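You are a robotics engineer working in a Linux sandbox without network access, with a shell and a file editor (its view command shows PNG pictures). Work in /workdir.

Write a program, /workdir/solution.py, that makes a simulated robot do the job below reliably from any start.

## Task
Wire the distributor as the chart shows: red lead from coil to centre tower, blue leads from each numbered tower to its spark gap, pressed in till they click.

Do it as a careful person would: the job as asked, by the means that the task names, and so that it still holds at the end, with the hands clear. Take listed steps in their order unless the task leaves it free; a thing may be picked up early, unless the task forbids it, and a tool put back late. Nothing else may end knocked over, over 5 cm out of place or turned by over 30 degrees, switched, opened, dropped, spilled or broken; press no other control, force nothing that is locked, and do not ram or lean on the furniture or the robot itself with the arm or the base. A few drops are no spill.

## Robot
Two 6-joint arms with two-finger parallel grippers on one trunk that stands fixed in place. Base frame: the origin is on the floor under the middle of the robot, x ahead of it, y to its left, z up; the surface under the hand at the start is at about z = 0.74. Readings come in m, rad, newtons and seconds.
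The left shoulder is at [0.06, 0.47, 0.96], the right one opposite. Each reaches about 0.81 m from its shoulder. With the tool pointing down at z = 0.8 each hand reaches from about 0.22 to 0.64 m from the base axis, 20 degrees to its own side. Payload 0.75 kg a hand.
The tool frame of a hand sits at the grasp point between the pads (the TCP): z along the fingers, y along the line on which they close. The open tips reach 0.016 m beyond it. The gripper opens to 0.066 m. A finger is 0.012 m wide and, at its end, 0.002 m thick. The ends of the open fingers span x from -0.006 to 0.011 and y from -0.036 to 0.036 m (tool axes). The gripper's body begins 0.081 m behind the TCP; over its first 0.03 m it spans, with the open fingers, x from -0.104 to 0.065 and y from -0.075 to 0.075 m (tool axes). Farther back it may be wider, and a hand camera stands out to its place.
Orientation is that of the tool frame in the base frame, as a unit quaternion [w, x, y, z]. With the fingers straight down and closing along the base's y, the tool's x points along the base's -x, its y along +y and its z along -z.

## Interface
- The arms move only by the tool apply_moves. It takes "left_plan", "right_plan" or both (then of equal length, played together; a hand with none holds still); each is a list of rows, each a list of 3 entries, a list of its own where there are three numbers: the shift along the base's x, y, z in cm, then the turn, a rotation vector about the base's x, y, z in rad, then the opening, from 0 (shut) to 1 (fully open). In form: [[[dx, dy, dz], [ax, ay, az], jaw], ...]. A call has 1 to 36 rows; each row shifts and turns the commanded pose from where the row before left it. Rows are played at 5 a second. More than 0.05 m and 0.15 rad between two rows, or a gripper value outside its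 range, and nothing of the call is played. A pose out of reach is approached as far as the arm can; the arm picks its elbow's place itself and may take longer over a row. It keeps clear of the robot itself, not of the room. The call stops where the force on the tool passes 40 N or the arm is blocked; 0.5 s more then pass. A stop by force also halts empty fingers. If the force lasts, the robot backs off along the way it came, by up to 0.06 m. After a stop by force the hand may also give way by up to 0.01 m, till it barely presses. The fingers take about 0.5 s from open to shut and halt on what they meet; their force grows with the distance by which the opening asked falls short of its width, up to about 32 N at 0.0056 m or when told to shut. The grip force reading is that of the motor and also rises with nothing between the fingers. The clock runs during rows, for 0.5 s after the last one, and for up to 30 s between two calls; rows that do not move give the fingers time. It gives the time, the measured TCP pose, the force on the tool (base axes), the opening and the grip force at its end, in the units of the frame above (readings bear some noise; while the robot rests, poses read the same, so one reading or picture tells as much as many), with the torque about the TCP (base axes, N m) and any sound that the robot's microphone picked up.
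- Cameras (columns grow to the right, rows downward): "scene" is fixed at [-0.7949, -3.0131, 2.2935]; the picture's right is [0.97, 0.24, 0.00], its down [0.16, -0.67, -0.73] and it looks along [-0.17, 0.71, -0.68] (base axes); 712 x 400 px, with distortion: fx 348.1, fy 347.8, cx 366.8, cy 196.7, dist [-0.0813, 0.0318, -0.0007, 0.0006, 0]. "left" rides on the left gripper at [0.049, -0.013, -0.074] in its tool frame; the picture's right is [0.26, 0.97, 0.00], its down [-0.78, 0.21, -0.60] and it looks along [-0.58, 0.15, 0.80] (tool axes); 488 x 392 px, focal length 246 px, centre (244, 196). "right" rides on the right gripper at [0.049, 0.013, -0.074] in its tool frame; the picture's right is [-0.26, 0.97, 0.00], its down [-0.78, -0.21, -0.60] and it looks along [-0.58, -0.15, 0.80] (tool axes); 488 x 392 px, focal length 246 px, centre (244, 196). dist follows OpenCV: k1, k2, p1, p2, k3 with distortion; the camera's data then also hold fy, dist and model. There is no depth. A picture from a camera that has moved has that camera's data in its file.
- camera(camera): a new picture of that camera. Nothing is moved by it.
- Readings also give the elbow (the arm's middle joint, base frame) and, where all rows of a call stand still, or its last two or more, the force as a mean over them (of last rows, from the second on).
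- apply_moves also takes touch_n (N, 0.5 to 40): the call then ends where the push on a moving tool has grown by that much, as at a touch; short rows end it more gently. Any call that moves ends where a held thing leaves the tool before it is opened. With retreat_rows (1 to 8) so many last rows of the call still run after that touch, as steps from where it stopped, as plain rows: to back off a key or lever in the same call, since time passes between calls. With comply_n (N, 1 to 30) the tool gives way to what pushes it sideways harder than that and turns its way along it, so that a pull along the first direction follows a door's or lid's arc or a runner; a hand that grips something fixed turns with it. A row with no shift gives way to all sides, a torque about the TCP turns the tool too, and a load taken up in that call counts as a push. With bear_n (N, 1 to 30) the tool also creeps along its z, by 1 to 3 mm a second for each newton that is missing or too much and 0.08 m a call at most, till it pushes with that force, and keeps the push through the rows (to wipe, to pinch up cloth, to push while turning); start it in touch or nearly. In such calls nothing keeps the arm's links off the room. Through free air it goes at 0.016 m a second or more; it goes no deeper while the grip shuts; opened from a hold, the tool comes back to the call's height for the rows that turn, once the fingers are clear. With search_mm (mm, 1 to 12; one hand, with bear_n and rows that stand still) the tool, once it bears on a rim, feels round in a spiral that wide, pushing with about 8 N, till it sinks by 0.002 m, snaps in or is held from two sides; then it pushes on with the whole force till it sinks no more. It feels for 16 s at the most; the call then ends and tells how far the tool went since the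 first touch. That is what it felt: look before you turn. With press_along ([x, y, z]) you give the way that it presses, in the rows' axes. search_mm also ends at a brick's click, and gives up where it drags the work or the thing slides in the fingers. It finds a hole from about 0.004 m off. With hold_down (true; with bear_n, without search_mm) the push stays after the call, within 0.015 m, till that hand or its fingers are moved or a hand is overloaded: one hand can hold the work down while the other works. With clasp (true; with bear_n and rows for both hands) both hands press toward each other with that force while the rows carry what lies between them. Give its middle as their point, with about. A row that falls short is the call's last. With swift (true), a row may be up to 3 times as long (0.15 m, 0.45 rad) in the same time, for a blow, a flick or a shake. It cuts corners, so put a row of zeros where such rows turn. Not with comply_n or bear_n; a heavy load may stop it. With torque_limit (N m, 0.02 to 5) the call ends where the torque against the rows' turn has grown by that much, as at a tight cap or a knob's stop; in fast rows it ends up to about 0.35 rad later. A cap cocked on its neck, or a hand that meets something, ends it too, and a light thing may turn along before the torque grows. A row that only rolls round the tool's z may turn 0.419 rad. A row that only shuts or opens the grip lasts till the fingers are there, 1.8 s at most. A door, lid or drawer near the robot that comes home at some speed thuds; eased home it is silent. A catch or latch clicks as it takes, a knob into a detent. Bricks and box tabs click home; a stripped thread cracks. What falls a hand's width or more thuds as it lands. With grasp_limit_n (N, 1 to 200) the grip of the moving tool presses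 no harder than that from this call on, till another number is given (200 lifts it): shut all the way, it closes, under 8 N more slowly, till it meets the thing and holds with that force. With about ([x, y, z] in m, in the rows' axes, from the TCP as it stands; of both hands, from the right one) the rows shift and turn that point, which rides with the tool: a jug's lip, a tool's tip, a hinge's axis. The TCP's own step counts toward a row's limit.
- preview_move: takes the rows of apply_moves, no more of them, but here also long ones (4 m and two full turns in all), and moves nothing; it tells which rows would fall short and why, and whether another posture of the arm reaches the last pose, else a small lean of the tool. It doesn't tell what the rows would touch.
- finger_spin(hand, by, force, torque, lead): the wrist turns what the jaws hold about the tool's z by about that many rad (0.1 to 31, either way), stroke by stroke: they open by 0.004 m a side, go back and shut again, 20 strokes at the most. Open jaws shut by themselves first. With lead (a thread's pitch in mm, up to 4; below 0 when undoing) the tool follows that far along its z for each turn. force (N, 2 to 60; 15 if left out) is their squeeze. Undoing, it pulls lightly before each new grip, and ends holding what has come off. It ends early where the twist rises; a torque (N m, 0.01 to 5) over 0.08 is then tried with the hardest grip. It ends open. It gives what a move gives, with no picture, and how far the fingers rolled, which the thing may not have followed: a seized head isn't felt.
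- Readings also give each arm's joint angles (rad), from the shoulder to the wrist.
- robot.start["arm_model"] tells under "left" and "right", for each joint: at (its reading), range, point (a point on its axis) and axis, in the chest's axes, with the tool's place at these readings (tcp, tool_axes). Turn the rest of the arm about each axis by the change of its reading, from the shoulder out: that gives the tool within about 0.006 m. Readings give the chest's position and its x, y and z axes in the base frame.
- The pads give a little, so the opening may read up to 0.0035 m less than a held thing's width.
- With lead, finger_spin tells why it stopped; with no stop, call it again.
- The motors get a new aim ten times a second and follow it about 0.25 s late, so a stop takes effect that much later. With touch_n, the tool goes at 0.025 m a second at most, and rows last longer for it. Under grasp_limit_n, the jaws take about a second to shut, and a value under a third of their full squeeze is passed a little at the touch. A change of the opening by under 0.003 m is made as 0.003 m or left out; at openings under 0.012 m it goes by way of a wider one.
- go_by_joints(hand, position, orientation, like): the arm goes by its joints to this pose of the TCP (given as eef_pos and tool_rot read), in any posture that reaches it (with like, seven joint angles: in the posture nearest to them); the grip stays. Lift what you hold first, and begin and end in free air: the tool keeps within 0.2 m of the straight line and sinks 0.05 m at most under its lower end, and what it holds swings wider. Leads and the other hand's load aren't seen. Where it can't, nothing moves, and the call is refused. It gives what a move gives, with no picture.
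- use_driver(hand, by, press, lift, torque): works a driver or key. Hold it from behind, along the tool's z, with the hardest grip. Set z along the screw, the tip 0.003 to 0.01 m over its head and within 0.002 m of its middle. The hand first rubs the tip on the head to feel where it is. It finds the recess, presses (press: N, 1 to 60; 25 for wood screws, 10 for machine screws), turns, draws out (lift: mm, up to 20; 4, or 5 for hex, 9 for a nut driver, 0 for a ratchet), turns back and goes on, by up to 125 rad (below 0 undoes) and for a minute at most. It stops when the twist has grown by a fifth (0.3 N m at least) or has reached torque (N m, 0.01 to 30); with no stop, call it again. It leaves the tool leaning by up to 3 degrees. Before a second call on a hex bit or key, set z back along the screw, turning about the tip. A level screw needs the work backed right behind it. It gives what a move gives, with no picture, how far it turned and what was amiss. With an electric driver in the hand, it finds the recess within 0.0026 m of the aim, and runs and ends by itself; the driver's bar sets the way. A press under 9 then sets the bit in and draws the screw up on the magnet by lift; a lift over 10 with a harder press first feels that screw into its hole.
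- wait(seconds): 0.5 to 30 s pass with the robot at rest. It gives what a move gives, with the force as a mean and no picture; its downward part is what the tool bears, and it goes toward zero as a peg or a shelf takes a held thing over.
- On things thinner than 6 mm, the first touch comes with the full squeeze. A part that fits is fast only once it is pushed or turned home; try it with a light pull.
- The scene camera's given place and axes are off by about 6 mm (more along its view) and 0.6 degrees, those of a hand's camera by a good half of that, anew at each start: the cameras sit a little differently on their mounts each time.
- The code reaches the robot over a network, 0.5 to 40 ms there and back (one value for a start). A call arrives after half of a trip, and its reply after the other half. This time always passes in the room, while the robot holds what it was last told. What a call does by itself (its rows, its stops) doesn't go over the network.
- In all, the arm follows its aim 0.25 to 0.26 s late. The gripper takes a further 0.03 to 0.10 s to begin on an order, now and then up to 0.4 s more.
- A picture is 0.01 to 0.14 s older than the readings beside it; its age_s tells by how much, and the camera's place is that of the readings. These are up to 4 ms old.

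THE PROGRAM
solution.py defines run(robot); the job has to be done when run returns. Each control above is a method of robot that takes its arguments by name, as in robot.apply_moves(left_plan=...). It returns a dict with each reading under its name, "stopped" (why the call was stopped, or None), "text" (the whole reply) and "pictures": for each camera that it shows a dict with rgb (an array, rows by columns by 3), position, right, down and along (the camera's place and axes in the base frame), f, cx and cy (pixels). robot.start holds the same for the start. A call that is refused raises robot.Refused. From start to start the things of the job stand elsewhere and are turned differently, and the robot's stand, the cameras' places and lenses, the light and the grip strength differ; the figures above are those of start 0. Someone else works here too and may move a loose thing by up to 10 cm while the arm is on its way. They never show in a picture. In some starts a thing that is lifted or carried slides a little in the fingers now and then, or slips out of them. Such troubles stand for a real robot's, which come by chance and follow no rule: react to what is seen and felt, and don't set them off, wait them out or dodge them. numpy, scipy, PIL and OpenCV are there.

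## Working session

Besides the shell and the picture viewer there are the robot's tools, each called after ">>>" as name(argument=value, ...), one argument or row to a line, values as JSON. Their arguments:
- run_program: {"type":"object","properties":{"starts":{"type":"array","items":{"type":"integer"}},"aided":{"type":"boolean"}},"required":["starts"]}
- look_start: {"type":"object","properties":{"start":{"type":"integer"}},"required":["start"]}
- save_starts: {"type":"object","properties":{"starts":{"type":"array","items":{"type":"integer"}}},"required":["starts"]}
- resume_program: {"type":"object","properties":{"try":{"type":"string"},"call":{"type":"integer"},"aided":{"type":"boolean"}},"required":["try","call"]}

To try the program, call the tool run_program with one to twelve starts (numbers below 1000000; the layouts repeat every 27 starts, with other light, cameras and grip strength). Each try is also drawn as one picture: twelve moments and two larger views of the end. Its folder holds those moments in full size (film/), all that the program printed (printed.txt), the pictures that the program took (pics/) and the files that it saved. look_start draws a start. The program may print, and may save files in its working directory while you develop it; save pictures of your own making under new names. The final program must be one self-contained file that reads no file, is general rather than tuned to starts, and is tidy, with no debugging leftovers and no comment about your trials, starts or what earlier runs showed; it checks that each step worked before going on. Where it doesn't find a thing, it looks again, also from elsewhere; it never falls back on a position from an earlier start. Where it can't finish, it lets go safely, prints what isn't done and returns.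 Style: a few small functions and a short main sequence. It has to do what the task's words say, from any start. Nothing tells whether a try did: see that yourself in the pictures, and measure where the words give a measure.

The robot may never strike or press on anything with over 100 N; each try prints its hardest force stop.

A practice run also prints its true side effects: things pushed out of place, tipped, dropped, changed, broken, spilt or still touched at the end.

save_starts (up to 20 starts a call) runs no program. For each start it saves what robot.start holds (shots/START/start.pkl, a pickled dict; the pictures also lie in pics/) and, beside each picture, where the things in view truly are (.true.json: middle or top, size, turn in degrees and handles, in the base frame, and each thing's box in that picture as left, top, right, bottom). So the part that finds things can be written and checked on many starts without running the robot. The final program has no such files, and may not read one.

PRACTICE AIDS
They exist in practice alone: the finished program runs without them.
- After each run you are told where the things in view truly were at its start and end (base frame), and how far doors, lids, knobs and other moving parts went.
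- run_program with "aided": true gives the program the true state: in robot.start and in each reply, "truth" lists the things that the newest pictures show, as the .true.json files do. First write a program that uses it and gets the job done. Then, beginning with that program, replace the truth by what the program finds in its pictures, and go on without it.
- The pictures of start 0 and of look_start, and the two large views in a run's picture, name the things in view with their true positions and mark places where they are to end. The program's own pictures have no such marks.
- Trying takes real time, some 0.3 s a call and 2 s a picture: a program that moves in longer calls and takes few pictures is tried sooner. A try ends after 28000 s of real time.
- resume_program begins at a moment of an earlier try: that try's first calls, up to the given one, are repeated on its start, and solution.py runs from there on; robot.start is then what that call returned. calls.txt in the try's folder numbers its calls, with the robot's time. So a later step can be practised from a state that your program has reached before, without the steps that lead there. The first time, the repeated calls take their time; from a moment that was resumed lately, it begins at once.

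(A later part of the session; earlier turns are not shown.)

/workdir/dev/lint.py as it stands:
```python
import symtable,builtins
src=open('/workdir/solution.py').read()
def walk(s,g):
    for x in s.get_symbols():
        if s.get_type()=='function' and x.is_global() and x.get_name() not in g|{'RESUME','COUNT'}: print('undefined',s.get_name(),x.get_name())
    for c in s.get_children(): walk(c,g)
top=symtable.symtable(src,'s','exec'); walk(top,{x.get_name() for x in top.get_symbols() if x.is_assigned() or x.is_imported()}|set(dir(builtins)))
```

>>> run_program(
  starts=[237,238,239,240,241,242,243,244,245,246],
  aided=false,
)

```text
start 237: the program ran to its end; ended at 1128 s after 734 calls; force stops 0; side effects: none; picture: runs/069_start237/film.png
truly, at the start (base frame, m): red ignition lead middle [0.393, 0.203, 0.744]; lead boot middle [0.289, 0.177, 0.748], turned -64.0 degrees; lead boot middle [0.308, 0.137, 0.748], turned -64.0 degrees; blue ignition lead middle [0.532, 0.288, 0.744]; lead boot middle [0.423, 0.348, 0.748], turned -109.0 degrees; lead boot middle [0.409, 0.306, 0.748], turned -109.0 degrees; blue ignition lead middle [0.551, -0.362, 0.744]; lead boot middle [0.446, -0.297, 0.748], turned -111.0 degrees; lead boot middle [0.43, -0.338, 0.748], turned -111.0 degrees; blue ignition lead middle [0.434, -0.357, 0.746]; lead boot middle [0.324, -0.307, 0.748], turned -108.0 degrees; lead boot middle [0.31, -0.349, 0.749], turned -108.0 degrees; blue ignition lead middle [0.544, -0.54, 0.744]; lead boot middle [0.422, -0.518, 0.748], turned -90.0 degrees; lead boot middle [0.422, -0.562, 0.748], turned -90.0 degrees
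truly, at the end (base frame, m): red ignition lead middle [0.532, 0.001, 1.002]; lead boot middle [0.53, 0.054, 0.898], turned -150.0 degrees; lead boot middle [0.53, -0.05, 0.901], turned -161.0 degrees; blue ignition lead middle [0.467, -0.043, 0.976]; lead boot middle [0.553, -0.026, 0.895], turned -126.0 degrees; lead boot middle [0.418, -0.035, 0.831], turned -125.0 degrees; blue ignition lead middle [0.467, -0.108, 0.976]; lead boot middle [0.418, -0.141, 0.831], turned -6.0 degrees; lead boot middle [0.554, -0.074, 0.895], turned 1.0 degrees; blue ignition lead middle [0.449, -0.072, 0.97]; lead boot middle [0.506, -0.026, 0.895], turned -19.0 degrees; lead boot middle [0.418, -0.088, 0.831], turned 0.0 degrees; blue ignition lead middle [0.446, -0.145, 0.976]; lead boot middle [0.418, -0.194, 0.831], turned 19.0 degrees; lead boot middle [0.506, -0.074, 0.895], turned 14.0 degrees
All five leads are in.

start 238: the program ran to its end; ended at 1225 s after 764 calls; force stops 0; side effects: none; picture: runs/069_start238/film.png
truly, at the start (base frame, m): red ignition lead middle [0.542, 0.276, 0.744]; lead boot middle [0.434, 0.287, 0.748], turned -84.0 degrees; lead boot middle [0.44, 0.243, 0.748], turned -84.0 degrees; blue ignition lead middle [0.568, 0.344, 0.744]; lead boot middle [0.452, 0.385, 0.748], turned -99.0 degrees; lead boot middle [0.443, 0.342, 0.748], turned -99.0 degrees; blue ignition lead middle [0.408, -0.127, 0.788]; lead boot middle [0.303, -0.122, 0.749], turned -72.0 degrees; lead boot middle [0.31, -0.168, 0.75], turned -77.0 degrees; blue ignition lead middle [0.447, -0.208, 0.744]; lead boot middle [0.323, -0.206, 0.748], turned -81.0 degrees; lead boot middle [0.33, -0.249, 0.748], turned -81.0 degrees;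 blue ignition lead middle [0.562, -0.449, 0.744]; lead boot middle [0.468, -0.369, 0.748], turned -120.0 degrees; lead boot middle [0.446, -0.407, 0.748], turned -120.0 degrees
truly, at the end (base frame, m): red ignition lead middle [0.533, 0.1, 1.002]; lead boot middle [0.53, 0.155, 0.898], turned -144.0 degrees; lead boot middle [0.53, 0.05, 0.901], turned -145.0 degrees; blue ignition lead middle [0.469, 0.052, 0.975]; lead boot middle [0.554, 0.074, 0.895], turned -134.0 degrees; lead boot middle [0.418, 0.065, 0.831], turned -115.0 degrees; blue ignition lead middle [0.489, -0.071, 0.946]; lead boot middle [0.506, 0.026, 0.895], turned 48.0 degrees; lead boot middle [0.419, -0.094, 0.831], turned -54.0 degrees; blue ignition lead middle [0.468, -0.011, 0.976]; lead boot middle [0.418, -0.041, 0.831], turned -5.0 degrees; lead boot middle [0.554, 0.026, 0.895], turned -15.0 degrees; blue ignition lead middle [0.448, 0.025, 0.972]; lead boot middle [0.506, 0.075, 0.895], turned -29.0 degrees; lead boot middle [0.418, 0.012, 0.831], turned -16.0 degrees
All five leads are in.

start 239: the program ran to its end; ended at 1276 s after 779 calls; force stops 0; side effects: none; picture: runs/069_start239/film.png
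truly, at the start (base frame, m): red ignition lead middle [0.37, 0.109, 0.755]; lead boot middle [0.289, 0.167, 0.748], turned -121.0 degrees; lead boot middle [0.265, 0.127, 0.748], turned -123.0 degrees; blue ignition lead middle [0.355, 0.268, 0.744]; lead boot middle [0.262, 0.35, 0.748], turned -121.0 degrees; lead boot middle [0.239, 0.312, 0.748], turned -121.0 degrees; blue ignition lead middle [0.359, -0.274, 0.744]; lead boot middle [0.263, -0.197, 0.748], turned -118.0 degrees; lead boot middle [0.24, -0.234, 0.748], turned -119.0 degrees; blue ignition lead middle [0.376, -0.412, 0.75]; lead boot middle [0.274, -0.346, 0.749], turned 50.0 degrees; lead boot middle [0.265, -0.37, 0.75], turned 78.0 degrees; blue ignition lead middle [0.438, -0.432, 0.748]; lead boot middle [0.326, -0.485, 0.749], turned -59.0 degrees; lead boot middle [0.344, -0.51, 0.749], turned -59.0 degrees; wiring chart middle [0.703, -0.076, 0.873], turned -93.0 degrees
truly, at the end (base frame, m): red ignition lead middle [0.484, 0.042, 0.988]; lead boot middle [0.48, -0.001, 0.901], turned -77.0 degrees; lead boot middle [0.48, 0.104, 0.898], turned -163.0 degrees; blue ignition lead middle [0.404, 0.008, 0.964]; lead boot middle [0.503, 0.024, 0.895], turned -88.0 degrees; lead boot middle [0.368, 0.015, 0.831], turned -125.0 degrees; blue ignition lead middle [0.4, -0.026, 0.966]; lead boot middle [0.368, -0.038, 0.831], turned -55.0 degrees; lead boot middle [0.456, 0.025, 0.895], turned -110.0 degrees; blue ignition lead middle [0.411, -0.042, 0.955]; lead boot middle [0.369, -0.09, 0.831], turned 146.0 degrees; lead boot middle [0.503, -0.024, 0.895], turned 158.0 degrees; blue ignition lead middle [0.402, -0.103, 0.976]; lead boot middle [0.368, -0.144, 0.831], turned 27.0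 degrees; lead boot middle [0.456, -0.024, 0.895], turned 24.0 degrees
Trying again, as the lead hangs awkwardly from this boot.
All five leads are in.

start 240: the program ran to its end; ended at 1344 s after 813 calls; force stops 0; side effects: none; picture: runs/069_start240/film.png
truly, at the start (base frame, m): red ignition lead middle [0.31, 0.134, 0.745]; lead boot middle [0.203, 0.126, 0.748], turned -74.0 degrees; lead boot middle [0.214, 0.085, 0.749], turned -74.0 degrees; blue ignition lead middle [0.348, 0.22, 0.744]; lead boot middle [0.227, 0.245, 0.748], turned -91.0 degrees; lead boot middle [0.226, 0.201, 0.748], turned -91.0 degrees; blue ignition lead middle [0.366, -0.281, 0.744]; lead boot middle [0.245, -0.254, 0.748], turned -92.0 degrees; lead boot middle [0.243, -0.298, 0.748], turned -92.0 degrees; blue ignition lead middle [0.383, -0.417, 0.744]; lead boot middle [0.273, -0.359, 0.748], turned -108.0 degrees; lead boot middle [0.26, -0.401, 0.748], turned -108.0 degrees; blue ignition lead middle [0.389, -0.5, 0.744]; lead boot middle [0.27, -0.464, 0.748], turned -97.0 degrees; lead boot middle [0.265, -0.508, 0.748], turned -97.0 degrees; wiring chart middle [0.678, -0.135, 0.873], turned -100.0 degrees
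truly, at the end (base frame, m): red ignition lead middle [0.435, -0.001, 1.001]; lead boot middle [0.43, 0.055, 0.898], turned -160.0 degrees; lead boot middle [0.43, -0.049, 0.901], turned -179.0 degrees; blue ignition lead middle [0.375, -0.056, 0.971]; lead boot middle [0.454, -0.026, 0.895], turned -80.0 degrees; lead boot middle [0.318, -0.035, 0.831], turned -131.0 degrees; blue ignition lead middle [0.336, -0.135, 0.96]; lead boot middle [0.406, -0.074, 0.895], turned -1.0 degrees; lead boot middle [0.318, -0.194, 0.831], turned 25.0 degrees; blue ignition lead middle [0.349, -0.082, 0.966]; lead boot middle [0.318, -0.088, 0.831], turned -50.0 degrees; lead boot middle [0.405, -0.026, 0.895], turned -44.0 degrees; blue ignition lead middle [0.366, -0.106, 0.976]; lead boot middle [0.318, -0.141, 0.831], turned -5.0 degrees; lead boot middle [0.454, -0.074, 0.895], turned 3.0 degrees
Trying again, as something is in the right hand's way.
Trying again, as the right arm did not get through its move (fell short).
Trying again, as the right arm did not get through its move (fell short).
Trying again, as the right arm did not get through its move (fell short).
All five leads are in.

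start 241: the program ran to its end; ended at 1306 s after 836 calls; force stops 0; side effects: none; picture: runs/069_start241/film.png
truly, at the start (base frame, m): red ignition lead middle [0.346, 0.121, 0.745]; lead boot middle [0.274, 0.093, 0.748], turned -115.0 degrees; lead boot middle [0.33, 0.025, 0.748], turned -87.0 degrees; blue ignition lead middle [0.506, 0.344, 0.744]; lead boot middle [0.383, 0.326, 0.748], turned -71.0 degrees; lead boot middle [0.397, 0.284, 0.748], turned -71.0 degrees; blue ignition lead middle [0.451, -0.244, 0.747]; lead boot middle [0.335, -0.216, 0.748], turned -68.0 degrees; lead boot middle [0.355, -0.254, 0.749], turned -65.0 degrees; blue ignition lead middle [0.458, -0.385, 0.744]; lead boot middle [0.34, -0.346, 0.748], turned -98.0 degrees; lead boot middle [0.334, -0.39, 0.748], turned -98.0 degrees; blue ignition lead middle [0.475, -0.536, 0.744]; lead boot middle [0.369, -0.471, 0.748], turned -111.0 degrees; lead boot middle [0.353, -0.512, 0.748], turned -111.0 degrees
truly, at the end (base frame, m): red ignition lead middle [0.576, -0.003, 0.96]; lead boot middle [0.53, -0.051, 0.901], turned -95.0 degrees; lead boot middle [0.53, 0.054, 0.898], turned -177.0 degrees; blue ignition lead middle [0.467, -0.045, 0.975]; lead boot middle [0.553, -0.025, 0.895], turned -124.0 degrees; lead boot middle [0.418, -0.035, 0.831], turned -125.0 degrees; blue ignition lead middle [0.488, -0.114, 0.959]; lead boot middle [0.418, -0.141, 0.831], turned -29.0 degrees; lead boot middle [0.554, -0.074, 0.895], turned -20.0 degrees; blue ignition lead middle [0.444, -0.073, 0.97]; lead boot middle [0.505, -0.026, 0.895], turned -13.0 degrees; lead boot middle [0.418, -0.088, 0.831], turned 4.0 degrees; blue ignition lead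 middle [0.447, -0.146, 0.976]; lead boot middle [0.418, -0.194, 0.831], turned 25.0 degrees; lead boot middle [0.506, -0.075, 0.895], turned 21.0 degrees
Trying again, as the lead hangs awkwardly from this boot.
All five leads are in.

start 242: the program ran to its end; ended at 2214 s after 1521 calls; force stops 0; side effects: none; picture: runs/069_start242/film.png
truly, at the start (base frame, m): red ignition lead middle [0.376, 0.346, 0.744]; lead boot middle [0.269, 0.337, 0.748], turned -73.0 degrees; lead boot middle [0.281, 0.295, 0.748], turned -73.0 degrees; blue ignition lead middle [0.349, 0.431, 0.744]; lead boot middle [0.232, 0.471, 0.748], turned -99.0 degrees; lead boot middle [0.225, 0.428, 0.748], turned -99.0 degrees; blue ignition lead middle [0.322, -0.125, 0.744]; lead boot middle [0.198, -0.131, 0.748], turned -78.0 degrees; lead boot middle [0.208, -0.174, 0.748], turned -77.0 degrees; blue ignition lead middle [0.38, -0.311, 0.746]; lead boot middle [0.285, -0.232, 0.748], turned -119.0 degrees; lead boot middle [0.264, -0.268, 0.748], turned -121.0 degrees; blue ignition lead middle [0.415, -0.365, 0.746]; lead boot middle [0.295, -0.335, 0.749], turned -95.0 degrees; lead boot middle [0.292, -0.371, 0.748], turned -97.0 degrees; wiring chart middle [0.632, -0.028, 0.873], turned -102.0 degrees
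truly, at the end (base frame, m): red ignition lead middle [0.435, 0.152, 1.003]; lead boot middle [0.43, 0.204, 0.898], turned -137.0 degrees; lead boot middle [0.43, 0.101, 0.901], turned -149.0 degrees; blue ignition lead middle [0.36, 0.116, 0.974]; lead boot middle [0.453, 0.124, 0.895], turned -82.0 degrees; lead boot middle [0.318, 0.115, 0.831], turned -119.0 degrees; blue ignition lead middle [0.344, 0.106, 0.972]; lead boot middle [0.318, 0.063, 0.832], turned -41.0 degrees; lead boot middle [0.406, 0.124, 0.895], turned -79.0 degrees; blue ignition lead middle [0.344, 0.007, 0.976]; lead boot middle [0.318, -0.044, 0.831], turned 5.0 degrees; lead boot middle [0.406, 0.076, 0.895], turned 15.0 degrees; blue ignition lead middle [0.367, 0.046, 0.974]; lead boot middle [0.318, 0.009, 0.831], turned -40.0 degrees; lead boot middle [0.454, 0.076, 0.895], turned -32.0 degrees
Trying again, as the lead hangs awkwardly from this boot.
Trying again, as the pin did not find the tower 2.
Trying again, as the left arm did not get through its move (stopped in row 5 (left hand): the arm was blocked; the commanded pose is now the measured one).
Trying again, as the pin did not find the tower 2.
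Trying again, as the pin did not find the tower 2.
All five leads are in.

start 243: the program ran to its end; ended at 1511 s after 954 calls; force stops 0; side effects: none; picture: runs/069_start243/film.png
truly, at the start (base frame, m): red ignition lead middle [0.365, 0.243, 0.747]; lead boot middle [0.275, 0.212, 0.748], turned -73.0 degrees; lead boot middle [0.272, 0.19, 0.75], turned -67.0 degrees; blue ignition lead middle [0.452, 0.363, 0.744]; lead boot middle [0.333, 0.396, 0.748], turned -95.0 degrees; lead boot middle [0.329, 0.352, 0.748], turned -95.0 degrees; blue ignition lead middle [0.375, -0.177, 0.744]; lead boot middle [0.276, -0.101, 0.748], turned -115.0 degrees; blue ignition lead middle [0.429, -0.263, 0.746]; lead boot middle [0.316, -0.229, 0.75], turned 67.0 degrees; lead boot middle [0.308, -0.263, 0.748], turned 94.0 degrees; blue ignition lead middle [0.403, -0.387, 0.744]; lead boot middle [0.28, -0.39, 0.748], turned -79.0 degrees; lead boot middle [0.285, -0.433, 0.748], turned -78.0 degrees; wiring chart middle [0.699, 0.027, 0.873], turned -79.0 degrees
truly, at the end (base frame, m): red ignition lead middle [0.494, 0.11, 0.997]; lead boot middle [0.48, 0.155, 0.898], turned -164.0 degrees; lead boot middle [0.48, 0.051, 0.901], turned -158.0 degrees; blue ignition lead middle [0.418, 0.054, 0.975]; lead boot middle [0.503, 0.074, 0.895], turned -90.0 degrees; lead boot middle [0.368, 0.065, 0.831], turned -126.0 degrees; blue ignition lead middle [0.39, 0.024, 0.975]; lead boot middle [0.456, 0.074, 0.895], turned -153.0 degrees; lead boot middle [0.368, 0.012, 0.831], turned -53.0 degrees; blue ignition lead middle [0.4, -0.054, 0.976]; lead boot middle [0.456, 0.026, 0.895], turned -161.0 degrees; lead boot middle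 [0.368, -0.094, 0.831], turned -156.0 degrees; blue ignition lead middle [0.417, -0.008, 0.976]; lead boot middle [0.368, -0.041, 0.831], turned -10.0 degrees; lead boot middle [0.504, 0.026, 0.895], turned -4.0 degrees
Trying again, as the lead hangs awkwardly from this boot.
Trying again, as the lead hangs awkwardly from this boot.
All five leads are in.

start 244: the program ran to its end; ended at 2843 s after 1590 calls; force stops 0; side effects: wj lead a on the floor; wj lead b on the floor; picture: runs/069_start244/film.png
truly, at the start (base frame, m): red ignition lead middle [0.476, 0.228, 0.744]; lead boot middle [0.377, 0.269, 0.748], turned -101.0 degrees; lead boot middle [0.369, 0.226, 0.748], turned -101.0 degrees; blue ignition lead middle [0.357, 0.259, 0.75]; lead boot middle [0.247, 0.222, 0.748], turned -76.0 degrees; lead boot middle [0.258, 0.179, 0.748], turned -75.0 degrees; blue ignition lead middle [0.356, -0.158, 0.778]; lead boot middle [0.263, -0.213, 0.749], turned -55.0 degrees; lead boot middle [0.285, -0.25, 0.75], turned -59.0 degrees; blue ignition lead middle [0.461, -0.28, 0.744]; lead boot middle [0.343, -0.319, 0.748], turned -61.0 degrees; lead boot middle [0.364, -0.358, 0.748], turned -61.0 degrees; blue ignition lead middle [0.506, -0.437, 0.744]; lead boot middle [0.382, -0.422, 0.748], turned -87.0 degrees; lead boot middle [0.385, -0.466, 0.748], turned -87.0 degrees; wiring chart middle [0.706, 0.064, 0.873], turned -90.0 degrees
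truly, at the end (base frame, m): red ignition lead middle [0.483, 0.051, 1.002]; lead boot middle [0.48, 0.105, 0.898], turned -150.0 degrees; lead boot middle [0.48, 0.0, 0.901], turned -150.0 degrees; blue ignition lead middle [0.4, 0.015, 0.965]; lead boot middle [0.503, 0.024, 0.896], turned -114.0 degrees; blue ignition lead middle [0.071, -0.261, 0.031]; blue ignition lead middle [0.415, -0.043, 0.958]; lead boot middle [0.456, 0.025, 0.895], turned -106.0 degrees; blue ignition lead middle [0.414, -0.047, 0.974]; lead boot middle [0.504, -0.024, 0.895], turned -18.0 degrees
Trying again, as the lead hangs awkwardly from this boot.
Trying again, as the lead hangs awkwardly from this boot.
Trying again, as the lead hangs awkwardly from this boot.
Trying again, as no blue lead can be taken.
Trying again, as no blue lead can be taken.
Trying again, as no blue lead can be taken.
Trying again, as no blue lead can be taken.
Trying again, as no blue lead can be taken.
Trying again, as no blue lead can be taken.
Trying again, as no blue lead can be taken.
Trying again, as no blue lead can be taken.
Trying again, as no blue lead can be taken.
Trying again, as no blue lead can be taken.
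Trying again, as no blue lead can be taken.
Trying again, as no blue lead can be taken.
Trying again, as no blue lead can be taken.
Trying again, as no blue lead can be taken.
Trying again, as no blue lead can be taken.
Trying again, as no blue lead can be taken.
Trying again, as no blue lead can be taken.
Trying again, as no blue lead can be taken.
Stopped: the lead from the gap 4 to the tower 4 won't go in
Not wired: tower 4, gap 4

start 245: the program ran to its end; ended at 1173 s after 749 calls; force stops 0; side effects: none; picture: runs/069_start245/film.png
truly, at the start (base frame, m): red ignition lead middle [0.464, 0.357, 0.744]; lead boot middle [0.357, 0.362, 0.748], turned -80.0 degrees; lead boot middle [0.365, 0.318, 0.748], turned -80.0 degrees; blue ignition lead middle [0.341, 0.532, 0.744]; lead boot middle [0.248, 0.449, 0.748], turned -58.0 degrees; blue ignition lead middle [0.437, -0.144, 0.746]; lead boot middle [0.311, -0.147, 0.748], turned -77.0 degrees; lead boot middle [0.331, -0.213, 0.755], turned -67.0 degrees; blue ignition lead middle [0.319, -0.19, 0.744]; blue ignition lead middle [0.444, -0.36, 0.744]; lead boot middle [0.32, -0.372, 0.748], turned -74.0 degrees; lead boot middle [0.332, -0.414, 0.748], turned -74.0 degrees; wiring chart middle [0.629, -0.031, 0.873], turned -92.0 degrees
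truly, at the end (base frame, m): red ignition lead middle [0.435, 0.151, 1.002]; lead boot middle [0.43, 0.205, 0.898], turned -140.0 degrees; lead boot middle [0.43, 0.1, 0.901], turned -128.0 degrees; blue ignition lead middle [0.358, 0.092, 0.966]; lead boot middle [0.454, 0.124, 0.895], turned -93.0 degrees; lead boot middle [0.318, 0.114, 0.832], turned -131.0 degrees; blue ignition lead middle [0.345, 0.007, 0.976]; lead boot middle [0.318, -0.044, 0.831], turned 20.0 degrees; lead boot middle [0.406, 0.076, 0.895], turned 19.0 degrees; blue ignition lead middle [0.368, 0.045, 0.974]; lead boot middle [0.318, 0.009, 0.831], turned -48.0 degrees; lead boot middle [0.454, 0.076, 0.895], turned -41.0 degrees; blue ignition lead middle [0.367, 0.059, 0.959]; lead boot middle [0.319, 0.062, 0.831], turned -51.0 degrees; lead boot middle [0.406, 0.124, 0.895], turned -111.0 degrees
All five leads are in.

start 246: the program ran to its end; ended at 1377 s after 833 calls; force stops 0; side effects: none; picture: runs/069_start246/film.png
truly, at the start (base frame, m): red ignition lead middle [0.473, 0.133, 0.745]; lead boot middle [0.393, 0.193, 0.748], turned -128.0 degrees; lead boot middle [0.366, 0.158, 0.748], turned -128.0 degrees; blue ignition lead middle [0.486, 0.291, 0.744]; lead boot middle [0.365, 0.316, 0.748], turned -92.0 degrees; lead boot middle [0.364, 0.272, 0.748], turned -92.0 degrees; blue ignition lead middle [0.319, -0.068, 0.763]; lead boot middle [0.279, -0.181, 0.749], turned -56.0 degrees; blue ignition lead middle [0.385, -0.336, 0.744]; lead boot middle [0.261, -0.329, 0.748], turned -83.0 degrees; lead boot middle [0.266, -0.372, 0.748], turned -83.0 degrees; blue ignition lead middle [0.428, -0.574, 0.744]; lead boot middle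 [0.319, -0.515, 0.748], turned -108.0 degrees; lead boot middle [0.305, -0.557, 0.748], turned -108.0 degrees; wiring chart middle [0.675, 0.045, 0.873], turned -86.0 degrees
truly, at the end (base frame, m): red ignition lead middle [0.502, -0.007, 0.99]; lead boot middle [0.48, -0.05, 0.901], turned -105.0 degrees; lead boot middle [0.48, 0.055, 0.898], turned -178.0 degrees; blue ignition lead middle [0.418, -0.046, 0.975]; lead boot middle [0.504, -0.026, 0.895], turned -124.0 degrees; lead boot middle [0.368, -0.035, 0.831], turned -131.0 degrees; blue ignition lead middle [0.387, -0.13, 0.96]; lead boot middle [0.456, -0.074, 0.895], turned 20.0 degrees; lead boot middle [0.368, -0.194, 0.831], turned -33.0 degrees; blue ignition lead middle [0.413, -0.103, 0.975]; lead boot middle [0.368, -0.141, 0.831], turned 0.0 degrees; lead boot middle [0.504, -0.074, 0.895], turned 24.0 degrees; blue ignition lead middle [0.389, -0.071, 0.968]; lead boot middle [0.456, -0.027, 0.895], turned 11.0 degrees; lead boot middle [0.368, -0.088, 0.831], turned 20.0 degrees
Trying again, as the lead hangs awkwardly from this boot.
All five leads are in.
```

View /workdir/runs/069_start244/film.png

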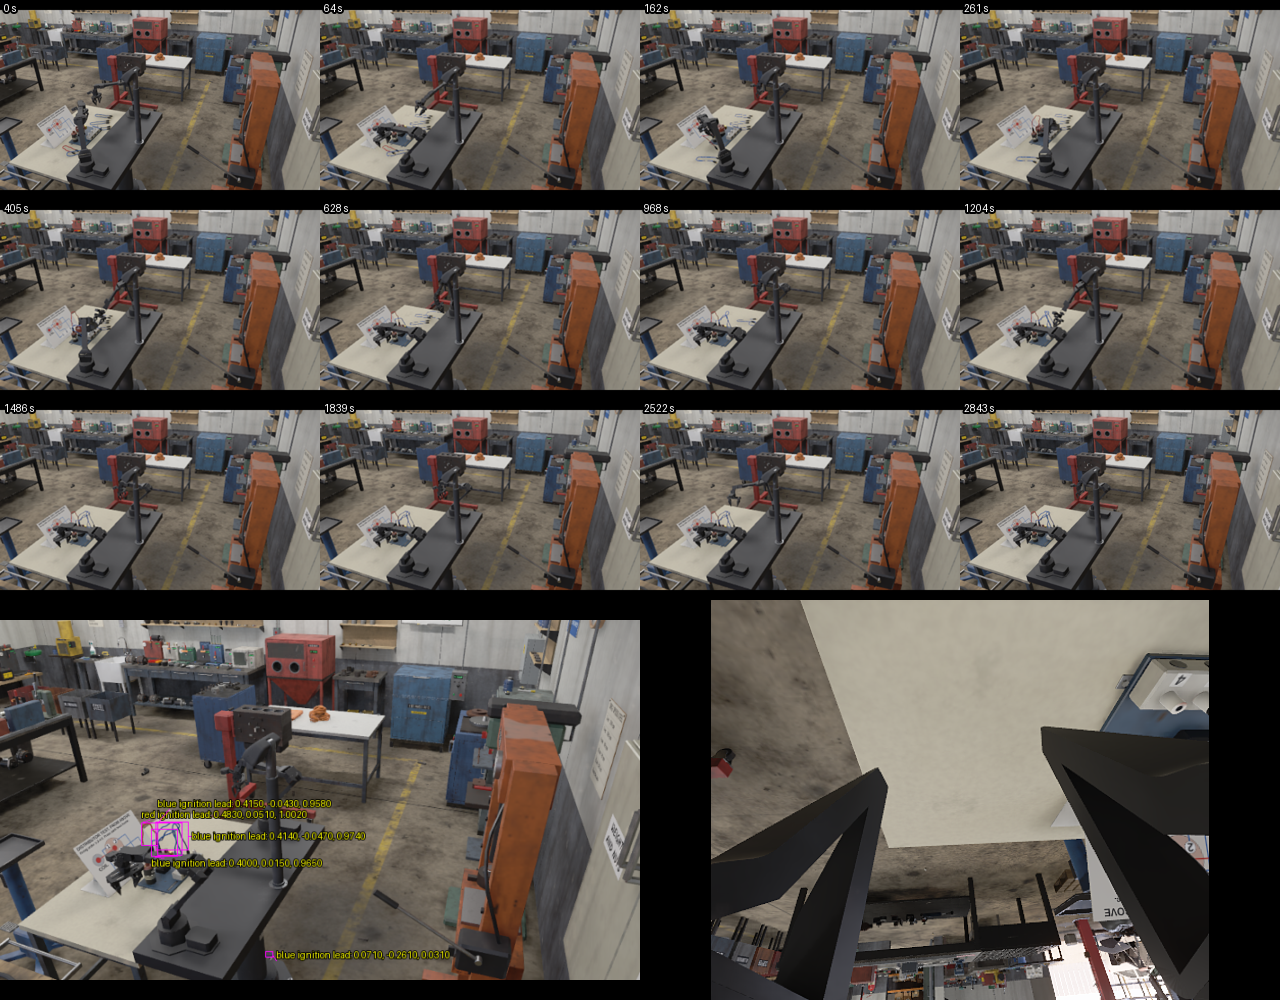

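```bash
cd /workdir && ls runs/069_start244 && ls runs/069_start244/pics | wc -l && ls runs/069_start244/pics | grep scene | head -80 && cat runs/069_start244/printed.txt | head -20 && head -30 runs/069_start244/calls.txt && cat notes.txt | head -120 && ls src dev && cat mk.sh
```

```text
calls.txt
film
film.png
pics
printed.txt
solution.py
1186
000_scene.json
000_scene.png
Trying again, as the lead hangs awkwardly from this boot.
Trying again, as the lead hangs awkwardly from this boot.
Trying again, as the lead hangs awkwardly from this boot.
Trying again, as no blue lead can be taken.
Trying again, as no blue lead can be taken.
Trying again, as no blue lead can be taken.
Trying again, as no blue lead can be taken.
Trying again, as no blue lead can be taken.
Trying again, as no blue lead can be taken.
Trying again, as no blue lead can be taken.
Trying again, as no blue lead can be taken.
Trying again, as no blue lead can be taken.
Trying again, as no blue lead can be taken.
Trying again, as no blue lead can be taken.
Trying again, as no blue lead can be taken.
Trying again, as no blue lead can be taken.
Trying again, as no blue lead can be taken.
Trying again, as no blue lead can be taken.
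Trying again, as no blue lead can be taken.
Trying again, as no blue lead can be taken.
1 2.1 s go_by_joints
2 3.4 s apply_moves
3 4.7 s apply_moves
4 6.4 s go_by_joints
5 7.8 s apply_moves
6 9.1 s apply_moves
7 13.0 s apply_moves
8 13.1 s camera
9 17.9 s apply_moves
10 18.0 s camera
11 21.2 s apply_moves
12 21.2 s camera
13 25.0 s apply_moves
14 25.0 s camera
15 32.9 s apply_moves
16 34.8 s apply_moves
17 34.9 s camera
18 39.2 s apply_moves
19 40.0 s go_by_joints
20 43.9 s apply_moves
21 43.9 s camera
22 48.6 s apply_moves
23 48.6 s camera
24 52.2 s apply_moves
25 52.2 s camera
26 56.2 s apply_moves
27 56.2 s camera
28 64.2 s apply_moves
29 66.5 s apply_moves
30 66.5 s camera
dev:
al.py
ba.py
base.py
boards.pkl
cal.py
calb.py
cand.pkl
ch.py
ds.py
e1.py
e10.py
e11.py
e12.py
e13.py
e14.py
e15.py
e16.py
e17.py
e18.py
e19.py
e2.py
e3.py
e4.py
e5.py
e6.py
e60.py
e7.py
e8.py
e9.py
e90.py
e91.py
ed.py
ent.py
ent2.py
exp.py
exp2.py
exp3.py
exp4.py
feas.py
final.py
hs.py
hv.py
i_main_old.py
kin.py
l.sh
lay.py
layouts.pkl
lib.py
lint.py
loose.pkl
n.sh
notes.txt
o.sh
p.pkl
p.py
plan0.py
pv.py
q1.py
q2.py
q3.py
s.sh
sc.py
show.py
side.npy
side2.pkl
stall.py
stat.py
stat2.py
stat3.py
stat4.py
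stat5.py
state.py
stats.py
t1.py
t5.py
t_arc.py
t_bend.py
t_board.py
t_cal.py
t_cand.py
t_chart.py
t_chart2.py
t_close.py
t_det.py
t_det2.py
t_ent.py
t_fill.py
t_g2.py
t_g3.py
t_hand.py
t_hand2.py
t_hit.py
t_l2.py
t_lab.py
t_loc.py
t_mask.py
t_off.py
t_pin.py
t_pin2.py
t_pin3.py
t_plan.py
t_plan2.py
t_plan3.py
t_red.py
t_self.py
t_side.py
t_side2.py
t_side3.py
t_slant.py
t_stand.py
t_swing.py
t_tab.py
t_tab2.py
t_table.py
t_tail.py
t_w.py
t_z.py
tail.py
tail_plain.py
top.py
v.py
w.py
x.sh
x1.py
x2.py
x3.py
z.py
z2.py
zh.py
zoom.py

src:
a_head.py
b_view.py
c_board.py
d_boot.py
e_arm.py
f_bench.py
g_grip.py
h_plug.py
i_main.py
#!/bin/bash
# mk.sh [RUN call count]
cd /workdir && cat src/[a-y]_*.py > solution.py
if [ -n "$1" ]; then python -c "
import pickle,base64,sys
print('RESUME = %r\nCOUNT = ${3:-5}' % base64.b64encode(pickle.dumps(pickle.load(open('runs/$1/states.pkl','rb'))[$2])))" >> solution.py; fi
echo "$X" >> solution.py; cat dev/tail.py >> solution.py && python -m py_compile solution.py && python dev/lint.py && date
```

```bash
cd /workdir && cat src/i_main.py && cat dev/final.py && cat mont.py
```

```text
# ---------------------------------------------------------------- one lead

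TRIES = 18    # mishaps after which a lead is given up


def usual_costs(bench, arm):
    """How awkward a lead without kinks is to plug in, for each side on which its free boot may hang; 0 is for unknown."""
    costs = {side: plan(bench, arm, usual_grip(), usual_free_boot(usual_grip(), bench.lead.colour, side))[0] for side in (1, -1)}
    return {**costs, 0: max(costs.values())}


def choose_boot(bench, arm, boots):
    """The lying boot that suits the lead best, how its lead lies and the slant of the grip. A steep grip only serves to move a lead."""
    lies, costs = how_they_lie(boots), usual_costs(bench, arm)
    tilts = {0: 9, -20 * DEG: 10, **{tilt: cost for (_, tilt), (cost, _) in onward_costs(bench, [arm], bench.lead.sockets[0]).items()}}
    choices = []
    for boot in boots:
        _, side, bend, untidy, crossed = lies[boot]
        cost = (min(costs[side] - min(costs.values()), 4) + 8 * ramp(-side * bend, 3 * DEG, 9 * DEG) + 0.5 * untidy
                + 6 * boot.clutter + 7 * (crossed and bench.lead is LEADS[2]) + 4 * (1 - boot.agree)
                + 8 * boot.tip[0] + 10 * abs(boot.tip[1] - bench.board.origin[1]) - 20 * draped(bench, boot, lies[boot])
                + 4 * bench.failures("boot", boot.tip, 0.025) ** 2
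                + sum(5 * (np.linalg.norm(boot.tip - tip) < near) for tip in bench.awkward for near in (0.025, 0.09))
                + 30 * (arm is bench.left and boot.colour == "blue" and boot.tip[1] < bench.board.origin[1]))
        choices += [(cost + extra, table_grip(boot, tilt), boot, lies[boot], tilt) for tilt, extra in tilts.items()]
    note([(b.colour, b.at(.027)[:2], round(bearing(b.axis) / DEG), b.clutter, int(lies[b].side), round(lies[b].bend / DEG), lies[b].untidy) for b in boots])
    return bench.easiest(arm, choices, 0.004, 0, 0.028)[2:]


def clear_board(bench, arm, colour):
    """Moves a lead that has fallen on the board to the table."""
    heading, middle = bench.heading(arm, 50), bench.board.world(np.array([-0.03, 0.05 * arm.side, 0.05]))
    boot = find_loose(bench, arm, middle, 0.22, colour, heading)
    if boot:
        take_loose(bench, boot, loose_grip(bench, boot, {(arm, tilt): (0, heading) for tilt in TILTS}))
        arm.go(*bench.nearly(arm, np.r_[arm.pose()[0][:2], 1.02], arm.pose()[1]), 1, 0.03)
        put_down(bench, arm)


def fetch(bench, arm, lead):
    """Takes a lead by one of its boots; what lies in the way is moved first."""
    bench.use(arm)
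    due = sum(name not in bench.plugged for other in LEADS if other[:2] == lead[:2] for name in other.sockets)
    tidied, bench.slung = bool(bench.failed), 0
    for x in (0.22, 0.22, 0.36, 0.22, 0.22):
        bench.lying = boots_on_table(bench, arm, x)
        boots = [boot for boot in bench.lying if boot.colour == lead.colour]
        on_top = [other for other in bench.lying for boot in boots if boot.tangled and not tidied
                  and other.colour == "blue" and np.linalg.norm(other.at(0.14) - boot.at(0.027)) < 0.13]
        if len(boots) < due - 1 and bench.dropped:
            bench.dropped = False
            clear_board(bench, arm, lead.colour)
        elif boots:
            boot, lie, tilt = choose_boot(bench, arm, list(set(on_top)) or boots)
            note('chosen', boot.colour, boot.at(.027), round(tilt / DEG))
            bench.choice, bench.side, others = ("boot", boot.tip), lie.side, bench.lying
            if pinned(bench, arm, boot):
                unpin(bench, arm, max(boot, lie.fellow or boot, key=lambda one: one.tip[1] * arm.side))
                continue
            bench.grabs += 1
            if bench.grabs % 3 == 0 and not draped(bench, boot, lie):
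                shift_lead(bench, arm, boot)
                continue
            bench.lying = [other for other in others if other not in (boot, lie.fellow)]
            pick_up(bench, arm, boot, tilt, others)
            bench.grabs = 0
            lift_lead(bench, arm, boot, lie)
            if tilt > 0 and not on_top:
                return
            put_down(bench, arm)
            tidied = True
    bench.dropped = True
    raise Trouble(f"no {lead.colour} lead can be taken")


def settled(bench, boot, entry):
    """Where a hanging boot ends when the other is carried into its socket: its pin slides little on what it meets squarely."""
    def blocked(tips, depth=0.0):
        return np.all([(bench.clearances(tips + step) <= 0) | (tips[:, 2] + step[2] < TABLE)
                       for step in depth * np.array([EX, -EX, EY, -EY, EZ])], axis=0)

    height = 0.034 + entry.rise
    tips = np.array([*[boot.tip + lift * EZ for lift in np.arange(0, height + 0.004, 0.004)],
                     *[way_back(boot.tip + height * EZ, entry, distance) for distance in np.arange(0, 0.11, 0.005)],
                     *[way_back(boot.tip + lift * EZ, entry, 0.11) for lift in np.arange(height, 0.32, 0.004)]])
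    tips = tips[np.flatnonzero(blocked(tips, 0.008)).max(initial=0):]
    tip = tips[blocked(tips).argmin()]
    for axis in bench.board.axes.T[:2]:
        slide = np.linspace(tip, tip + 0.5 * axis * ((boot.tip - tip) @ axis), 10)
        tip = tip if blocked(slide).any() else slide[-1]
    spin = turn(np.cross(boot.axis, (boot.tip - tip) * [1, 1, 0]) / 0.22)
    return Boot(tip, spin @ boot.axis, boot.colour, boot.tail @ spin.T)


def hanging_cost(bench, boot, entry, other):
    """How badly a free boot would hang: against the board, among the cables, behind the hand, so that the lead must twist,
    or so that a kinked red lead would flop over the towers."""
    top, rest = bench.board.socket(entry.socket), settled(bench, boot, entry)
    leg, lift = np.array([rest.at(s) for s in (0.02, 0.04, 0.07, 0.11, 0.15)]), rest.tip[2] - boot.tip[2]
    pinch = max(ramp(np.hypot(*(boot.at(0.04) - bench.board.socket(name))[:2]), 0.04, 0.02) for name in (entry.socket, *bench.plugged))
    twist = wrap(bearing(boot.at(0.054) - top) - bearing(bench.board.socket(other) - top))
    lies_down = ramp(lift, 0.04, 0.07)
    behind_coil = ramp(abs(bearing(boot.at(0.027) - top)), 60 * DEG, 30 * DEG) * (entry.socket == "coil")
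    flops = (boot.colour == "red" and top[2] - boot.tip[2] > 0.08) * (1 - behind_coil)
    cramped = ramp(bench.room(leg[:3] + 0.04 * lies_down * EZ, 0.004), 0.012 + 0.04 * lies_down, -0.008)
    return (2 * min(lift / 0.04, 1.5) ** 2 + 6 * cramped + 10 * pinch + 6 * ramp(rest.at(0.03)[0], 0.3, 0.25)
            + (1.2 if entry.socket == "gap 1" else 0.6) * twist ** 2 + 8 * ramp((top - boot.at(0.027)) @ level(entry.heading), 0.045, 0.07)
            + 10 * flops + 3 * sum(bench.snag(leg - distance * level(entry.way), 0.008) for distance in (0, 0.03, 0.06)))


def plan(bench, arm, held, free):
    """The first socket and heading after which the free boot is best taken and plugged in, and where it will hang."""
    before, plans, most = bench.plugged, [], np.clip((held.tip - free.tip) @ held.axis - 0.083, 0, 0.1)
    for first, second in (bench.lead.sockets, bench.lead.sockets[::-1]):
        choices = []
        for entry, rise in product(entries(bench, arm, held, first), (most, 0) if most > 0.03 else (most,)):
            entry = entry._replace(rise=rise)
            boot = carried(free, *upright_pose(held, bench.board.socket(first) - PIN * EZ, entry.heading))
            cost = entry.cost + hanging_cost(bench, boot, entry, second) + 12 * first.startswith("tower") + 3 * first.startswith("centre")
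            choices.append((cost + 4 * (rise < most), entry, settled(bench, boot, entry)))
        bench.plugged = before + (first,)
        onward = onward_costs(bench, bench.arms, second)
        for cost, entry, boot in sorted(choices)[:12]:
            if not plans or cost < min(plans)[0]:
                plans.append((cost + loose_grip(bench, boot, onward, 10).cost, entry, boot))
        bench.plugged = before
    return min(plans)


def first_end(bench, arm):
    """Plugs in the held boot; a lead that hangs awkwardly is laid down again, to be taken otherwise or for a later gap."""
    free = free_boot(bench, arm) or usual_free_boot(arm.held, bench.lead.colour, bench.side or arm.side)
    ahead, aside, rise = upright_pose(arm.held, np.zeros(3), 0)[1] @ (free.at(0.027) - arm.held.at(0.027))
    bench.side, bench.slung = np.sign(free.at(0.15)[1]), np.sign(aside) * (ahead < -0.055)
    cost, entry, bench.expected = plan(bench, arm, arm.held, free)
    note('plan', entry.socket, round(entry.heading / DEG), 'cost', cost, (bench.board.local(bench.expected.at(0.027)) / MM).round(), bench.expected.axis.round(2))
    kinked = bench.lead.colour == "blue" and rise > -0.06 or bench.lead is LEADS[2] and aside > 0 and rise < -0.118
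    picky = bench.lead is not LEADS[-1] and bench.rejections <= (bench.lead in LEADS[2:]) + kinked
    if (cost > 22 and bench.rejections < 4
            or picky and (kinked or cost > 9 and cost > min(usual_costs(bench, arm).values()) + 6)):
        bench.rejections += 1
        put_down(bench, arm)
        bench.awkward.append(bench.choice[1])
        raise Trouble("the lead hangs awkwardly from this boot")
    if entry.socket == "gap 2" and entry.rise < 0.02:    # the free pin is to catch on the gap block's edge, before the posts
        entry = entry._replace(rise=-0.005 * ramp(entry.heading, 28 * DEG, 40 * DEG))
    bench.patience, bench.setbacks, bench.sought = max(cost, 6) + 8, 0, False
    plug(bench, arm, entry)
    bench.failed.append(bench.choice)    # should the lead have to come out again


def blackness(view, boot):
    return sample(colour_maps(view), view.project(boot.at(np.arange(0.03, 0.043, 0.002)[:, None]))[None])[0, :, 0].mean()


def filled(bench, arm, name):
    """Looks from three sides whether a boot stands in a socket."""
    def standing(fit):
        return np.r_[(fit.tip - boot.tip) / [0.002, 0.002, 0.006], (fit.axis - EZ) / 0.1]

    boot, signs = Boot(bench.board.socket(name) - 0.011 * EZ, EZ), []
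    bench.use(arm)
    for degrees in (15, 50, 85):
        if bench.aim_at(arm, boot.at(0.03), bench.heading(arm, degrees), 38 * DEG, 0.21):
            view, agree = bench.close_look(arm), 0
            with suppress(Trouble):
                agree = refind(view, boot, 0.006, standing, 0.3).agree
            signs.append(blackness(view, boot) * ramp(agree, 0.15, 0.55))
            note('filled', name, blackness(view, boot), agree)
    return sum(signs) > 0.4 * len(signs)


def take_standing(bench, arms, name):
    """Takes hold of the boot that stands in a socket."""
    boot = Boot(bench.board.socket(name) - 0.012 * EZ, EZ, bench.lead.colour)
    grip = loose_grip(bench, boot, onward_costs(bench, arms, name))
    take_loose(bench, boot, grip)
    return grip.arm, next(entries(bench, grip.arm, grip.arm.held, name, [bearing(grip.toward)]))


def resume(bench, arm, name):
    """Looks whether a mishap has left the boot standing in its socket, and if so presses it home."""
    if filled(bench, arm, name):
        plug(bench, *take_standing(bench, bench.arms, name))
    bench.doubtful = None


def start_afresh(bench, arm):
    """Pulls out the first end of a lead whose second end won't go in, to plug it in otherwise."""
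    name = next(name for name in bench.lead.sockets if name in bench.plugged)
    bench.plugged, bench.setbacks = tuple(other for other in bench.plugged if other != name), 0
    if not filled(bench, arm, name):
        bench.dropped = True
        raise Trouble(f"the boot has come out of the {name}")
    bench.doubtful = arm, name
    _, entry = take_standing(bench, [arm], name)
    pull(arm)
    if pin_offset(bench, arm, name, True)[0][2] < -4 * MM:
        raise Trouble(f"the boot won't come out of the {name}")
    bench.doubtful = None
    point, axes = upright_pose(arm.held, bench.board.socket(name) + 0.05 * EZ, entry.heading)
    for distance in (0, 0.11):
        arm.go(*bench.nearly(arm, way_back(point, entry, distance), axes), 0.7, 0.02)
    first_end(bench, arm)


def find_free_end(bench, lead, onward):
    """Looks for the free boot of a lead that is half in: where it should hang, and then as far as its cable reaches."""
    if bench.expected:
        grip, middle = loose_grip(bench, bench.expected, onward), bench.expected.at(0.027)
        heading = bearing(grip.toward + 0.3 * level(onward[grip.arm, TILT][1]))
        yield find_loose(bench, grip.arm, middle, 0.11, lead.colour, heading)
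    own = getattr(bench, lead.hand)
    for arm, ahead, aside in ((own, -0.03, 0.08), (own, -0.1, -0.03), (bench.other(own), -0.03, 0.06),
                              (own, 0.16, 0.06), (own, 0.03, 0.24)):
        middle = np.r_[bench.anchor()[:2] + [ahead, aside * arm.side], TABLE + 0.05]
        yield find_loose(bench, arm, middle, 0.22, lead.colour, bench.heading(arm, 50))


def better_place(bench, boot, onward):
    """The way round the lead's first socket to where its free boot would be easier to take, as places of the pin."""
    anchor, choices = bench.anchor(), []
    for swing in np.array([-120, -90, -60, -30, 30, 60, 90, 120]) * DEG:
        arc = np.array([anchor + 0.085 * level(bearing(boot.tip - anchor) + share * swing) for share in (1 / 3, 2 / 3, 1)])
        plumb = arc[-1] - np.outer(np.arange(0, anchor[2] - TABLE, 0.002), EZ)
        foot = plumb[bench.clearances(plumb) > 0].min(axis=0, initial=2)
        if foot[2] < TABLE + 0.03 and bench.clearances(arc + 0.004 * EZ).min() > 0:
            cost = loose_grip(bench, Boot(foot, EZ), onward, 10).cost + abs(swing) + 30 * bench.snag(arc + 0.06 * EZ, 0.01)
            choices.append((cost, [*arc + 0.004 * EZ, foot]))
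    if not choices:
        raise Trouble("there is no better place for the free boot")
    return min(choices, key=lambda choice: choice[0])[1]


def draw_out(bench, boot, onward):
    """Lifts a free boot that can't be got at by its cable, and stands it in a better place."""
    tips, along = better_place(bench, boot, onward), unit(boot.tail[-1] - boot.tail[-5])
    piece = Boot(boot.tip + boot.tail[-3] - GRIP_AT * along, along)
    side = np.sign(tips[-1] - boot.tip)[1]
    grip = loose_grip(bench, piece, {(arm, TILT): (-5 * arm.side * side, bench.heading(arm, 60)) for arm in bench.arms})
    arm, (point, axes) = grip.arm, grip_pose(piece, grip.toward, TILT, 0.004)
    note('draw', arm.name, grip.cost, round(bearing(grip.toward) / DEG), (bench.board.local(np.array([boot.tip, point, *tips])) / MM).round().tolist())
    bench.use(arm)
    bench.choice, arm.opening = (arm.name, grip.toward), 0.036
    take_cable(bench, arm, point, axes)
    for tip in (np.r_[boot.tip[:2], tips[0][2]], *tips):
        arm.go(*bench.nearly(arm, point + tip - boot.tip, axes), 0.6, 0.015)
    bench.expected = Boot(tips[-1], EZ, boot.colour)
    arm.release(0.036)
    arm.go(*bench.nearly(arm, arm.pose()[0] - 0.06 * axes[:, 2], axes), 1, 0.03)


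def second_end(bench, name):
    """Takes the free boot and plugs it in; where it is too hard to get at, it is only moved."""
    onward = onward_costs(bench, bench.arms, name)
    boot = next(filter(None, find_free_end(bench, bench.lead, onward)), None)
    bench.sought, bench.setbacks = not boot, bench.setbacks + (1 if boot else 3)
    if not boot:
        raise Trouble(f"the free boot for the {name} can't be found")
    grip, bench.expected = loose_grip(bench, boot, onward), boot
    if grip.cost > bench.patience and len(boot.tail) and boot.colour == "blue":
        bench.patience += 10
        return draw_out(bench, boot, onward)
    bench.patience -= 3
    take_loose(bench, boot, grip)
    plug(bench, grip.arm, min(entries(bench, grip.arm, grip.arm.held, name)))


def put_back(bench, arm):
    """Takes a boot that is still held back to where it hung, or lays its lead on the table, unless it stands in its socket."""
    point, axes = arm.pose()
    stands = bench.doubtful and np.linalg.norm(arm.place(arm.held.at(PIN)) - bench.board.socket(bench.doubtful[1])) < 0.009
    if not arm.has_boot():
        bench.dropped = True
    elif not stands and np.linalg.norm(point - arm.pose(arm.trail[0])[0]) > 0.015:
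        arm.go(*bench.nearly(arm, point + 0.035 * EZ, axes), 0.5, 1)
        put_down(bench, arm) if bench.anchor() is None else arm.retrace()


def get_clear(bench, arm, veer):
    """Draws the open hand back along its fingers till it can leave the board on the level, and then away."""
    def room_from(start):
        return min(0.004, *[bench.room(*arm.balls(way_back(start, entry, d), axes, arm.opening)) for d in np.arange(0, 0.09, 0.015)])

    point, axes = arm.pose()
    heading = bearing(axes[:, 2] - axes[:, 0])
    entry = Entry(0, None, heading, heading - veer * arm.side)
    if bench.room(*arm.balls(point, axes, arm.opening)) < 0.06:
        arm.go(*bench.nearly(arm, max((point - back * axes[:, 2] for back in (0.015, 0.04, 0.07, 0.1)), key=room_from), axes), 0.7, 1)
    if any(np.linalg.norm(arm.pose()[0] - boot.tip) < 0.2 for boot in bench.seated()):
        withdraw(bench, arm, entry, 0.08)


def back_out(bench, arm):
    """After a mishap: puts back what is held, frees the hand and parks both arms."""
    bench.failed.append(bench.choice)
    bench.choice = None, None
    with suppress(Trouble):
        bench.dismiss_watcher()
    with suppress(Trouble):
        arm.relax()
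        if arm.held is not None:
            put_back(bench, arm)
    for veer in (0, 0.8, -0.8):
        with suppress(Trouble):
            arm.release(max(arm.opening, 0.026))
            get_clear(bench, arm, veer)
            bench.park(arm)
            return bench.park(bench.other(arm))


def wire(bench, lead):
    """Plugs in both ends of a lead, starting again from what is found after each mishap."""
    bench.begin(lead)
    arm = getattr(bench, lead.hand)
    while empty := [name for name in lead.sockets if name not in bench.plugged]:
        if len(bench.failed) >= TRIES:
            raise Trouble(f"the lead from the {lead.sockets[0]} to the {lead.sockets[1]} won't go in")
        try:
            mark(bench, lead)
            if bench.doubtful:
                resume(bench, *bench.doubtful)
            elif len(empty) == 2:
                fetch(bench, arm, lead)
                first_end(bench, arm)
            elif bench.setbacks < 6:
                second_end(bench, *empty)
            else:
                start_afresh(bench, arm)
            if bench.anchor() is None:
                bench.park(bench.busy)
        except Trouble as trouble:
            oops(trouble)
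            back_out(bench, bench.busy)


def inspect(bench, arm):
    """Looks the board over, and strikes off the sockets whose boot has come out again."""
    bench.use(arm)
    views = [bench.close_look(arm) for degrees in (35, 75)
             if bench.aim_at(arm, bench.board.world(np.array([-0.01, 0, 0.16])), bench.heading(arm, degrees), 40 * DEG, 0.36)]
    note('inspect', [[round(blackness(view, boot), 1) for boot in bench.seated()] for view in views])
    bench.plugged = tuple(name for name, boot in zip(bench.plugged, bench.seated())
                          if any(blackness(view, boot) > 0.3 for view in views) or any(filled(bench, hand, name) for hand in bench.arms))
    bench.park(arm)


def run(robot):
    bench = Bench(robot)
    try:
        bench.survey()
        for _ in range(2):
            if len(bench.plugged) < len(SOCKETS):
                for lead in LEADS:
                    wire(bench, lead)
                for arm in bench.arms:
                    inspect(bench, arm)
    except (Trouble, robot.Refused) as trouble:
        print(f"Stopped: {trouble}")
    empty = [name for name in SOCKETS if name not in bench.plugged]
    print(f"Not wired: {', '.join(empty)}" if empty else "All five leads are in.")
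import glob, re, subprocess
s = ''.join(open(f).read() for f in sorted(glob.glob('/workdir/src/[a-y]_*.py')))
def sub(a, b):
    global s
    assert s.count(a) == 1, (a, s.count(a)); s = s.replace(a, b)
s = re.sub(r"        S = (screening\(.*?, EZ\)\)); note\(.*\n        if S < ", r"        if \1 < ", s)
sub("start, snaps, forces = arm.q, arm.snaps, []", "start, snaps = arm.q, arm.snaps")
sub("oops(trouble)", 'print(f"Trying again, as {trouble}.")')
s = re.sub(r"^ *(if .*: |U = .*; )?(note|mark|forces\.append)\(.*\n", "", s, flags=re.M)
s = re.sub(r"^ *w = arm.width\n", "", s, flags=re.M)
sub("        margin, path = max(ways, key=lambda way: way[0])\n        arm.follow(path)\n", "        arm.follow(max(ways, key=lambda way: way[0])[1])\n")
s = re.sub(r"\n+# ------", "\n\n\n# ------", s).rstrip() + "\n"
assert not re.search(r"\bnote\(|\bmark\(|\boops\(", s)
open('/workdir/solution.py', 'w').write(s)
subprocess.run('cd /workdir && python -m py_compile solution.py && python dev/lint.py && wc -l solution.py && date', shell=True)
import sys,cv2,numpy as np
def mont(files,out,cols=4,scale=1.0):
    ims=[cv2.imread(f) if isinstance(f,str) else f for f in files]
    ims=[cv2.resize(i,None,fx=scale,fy=scale,interpolation=cv2.INTER_CUBIC if scale>1 else cv2.INTER_AREA) for i in ims]
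    h=max(i.shape[0] for i in ims);w=max(i.shape[1] for i in ims)
    rows=(len(ims)+cols-1)//cols
    M=np.zeros((rows*h,cols*w,3),np.uint8)
    for k,i in enumerate(ims):
        M[k//cols*h:k//cols*h+i.shape[0],k%cols*w:k%cols*w+i.shape[1]]=i
    cv2.imwrite(out,M)
if __name__=="__main__":
    mont(sys.argv[4:],sys.argv[1],int(sys.argv[2]),float(sys.argv[3]))
```

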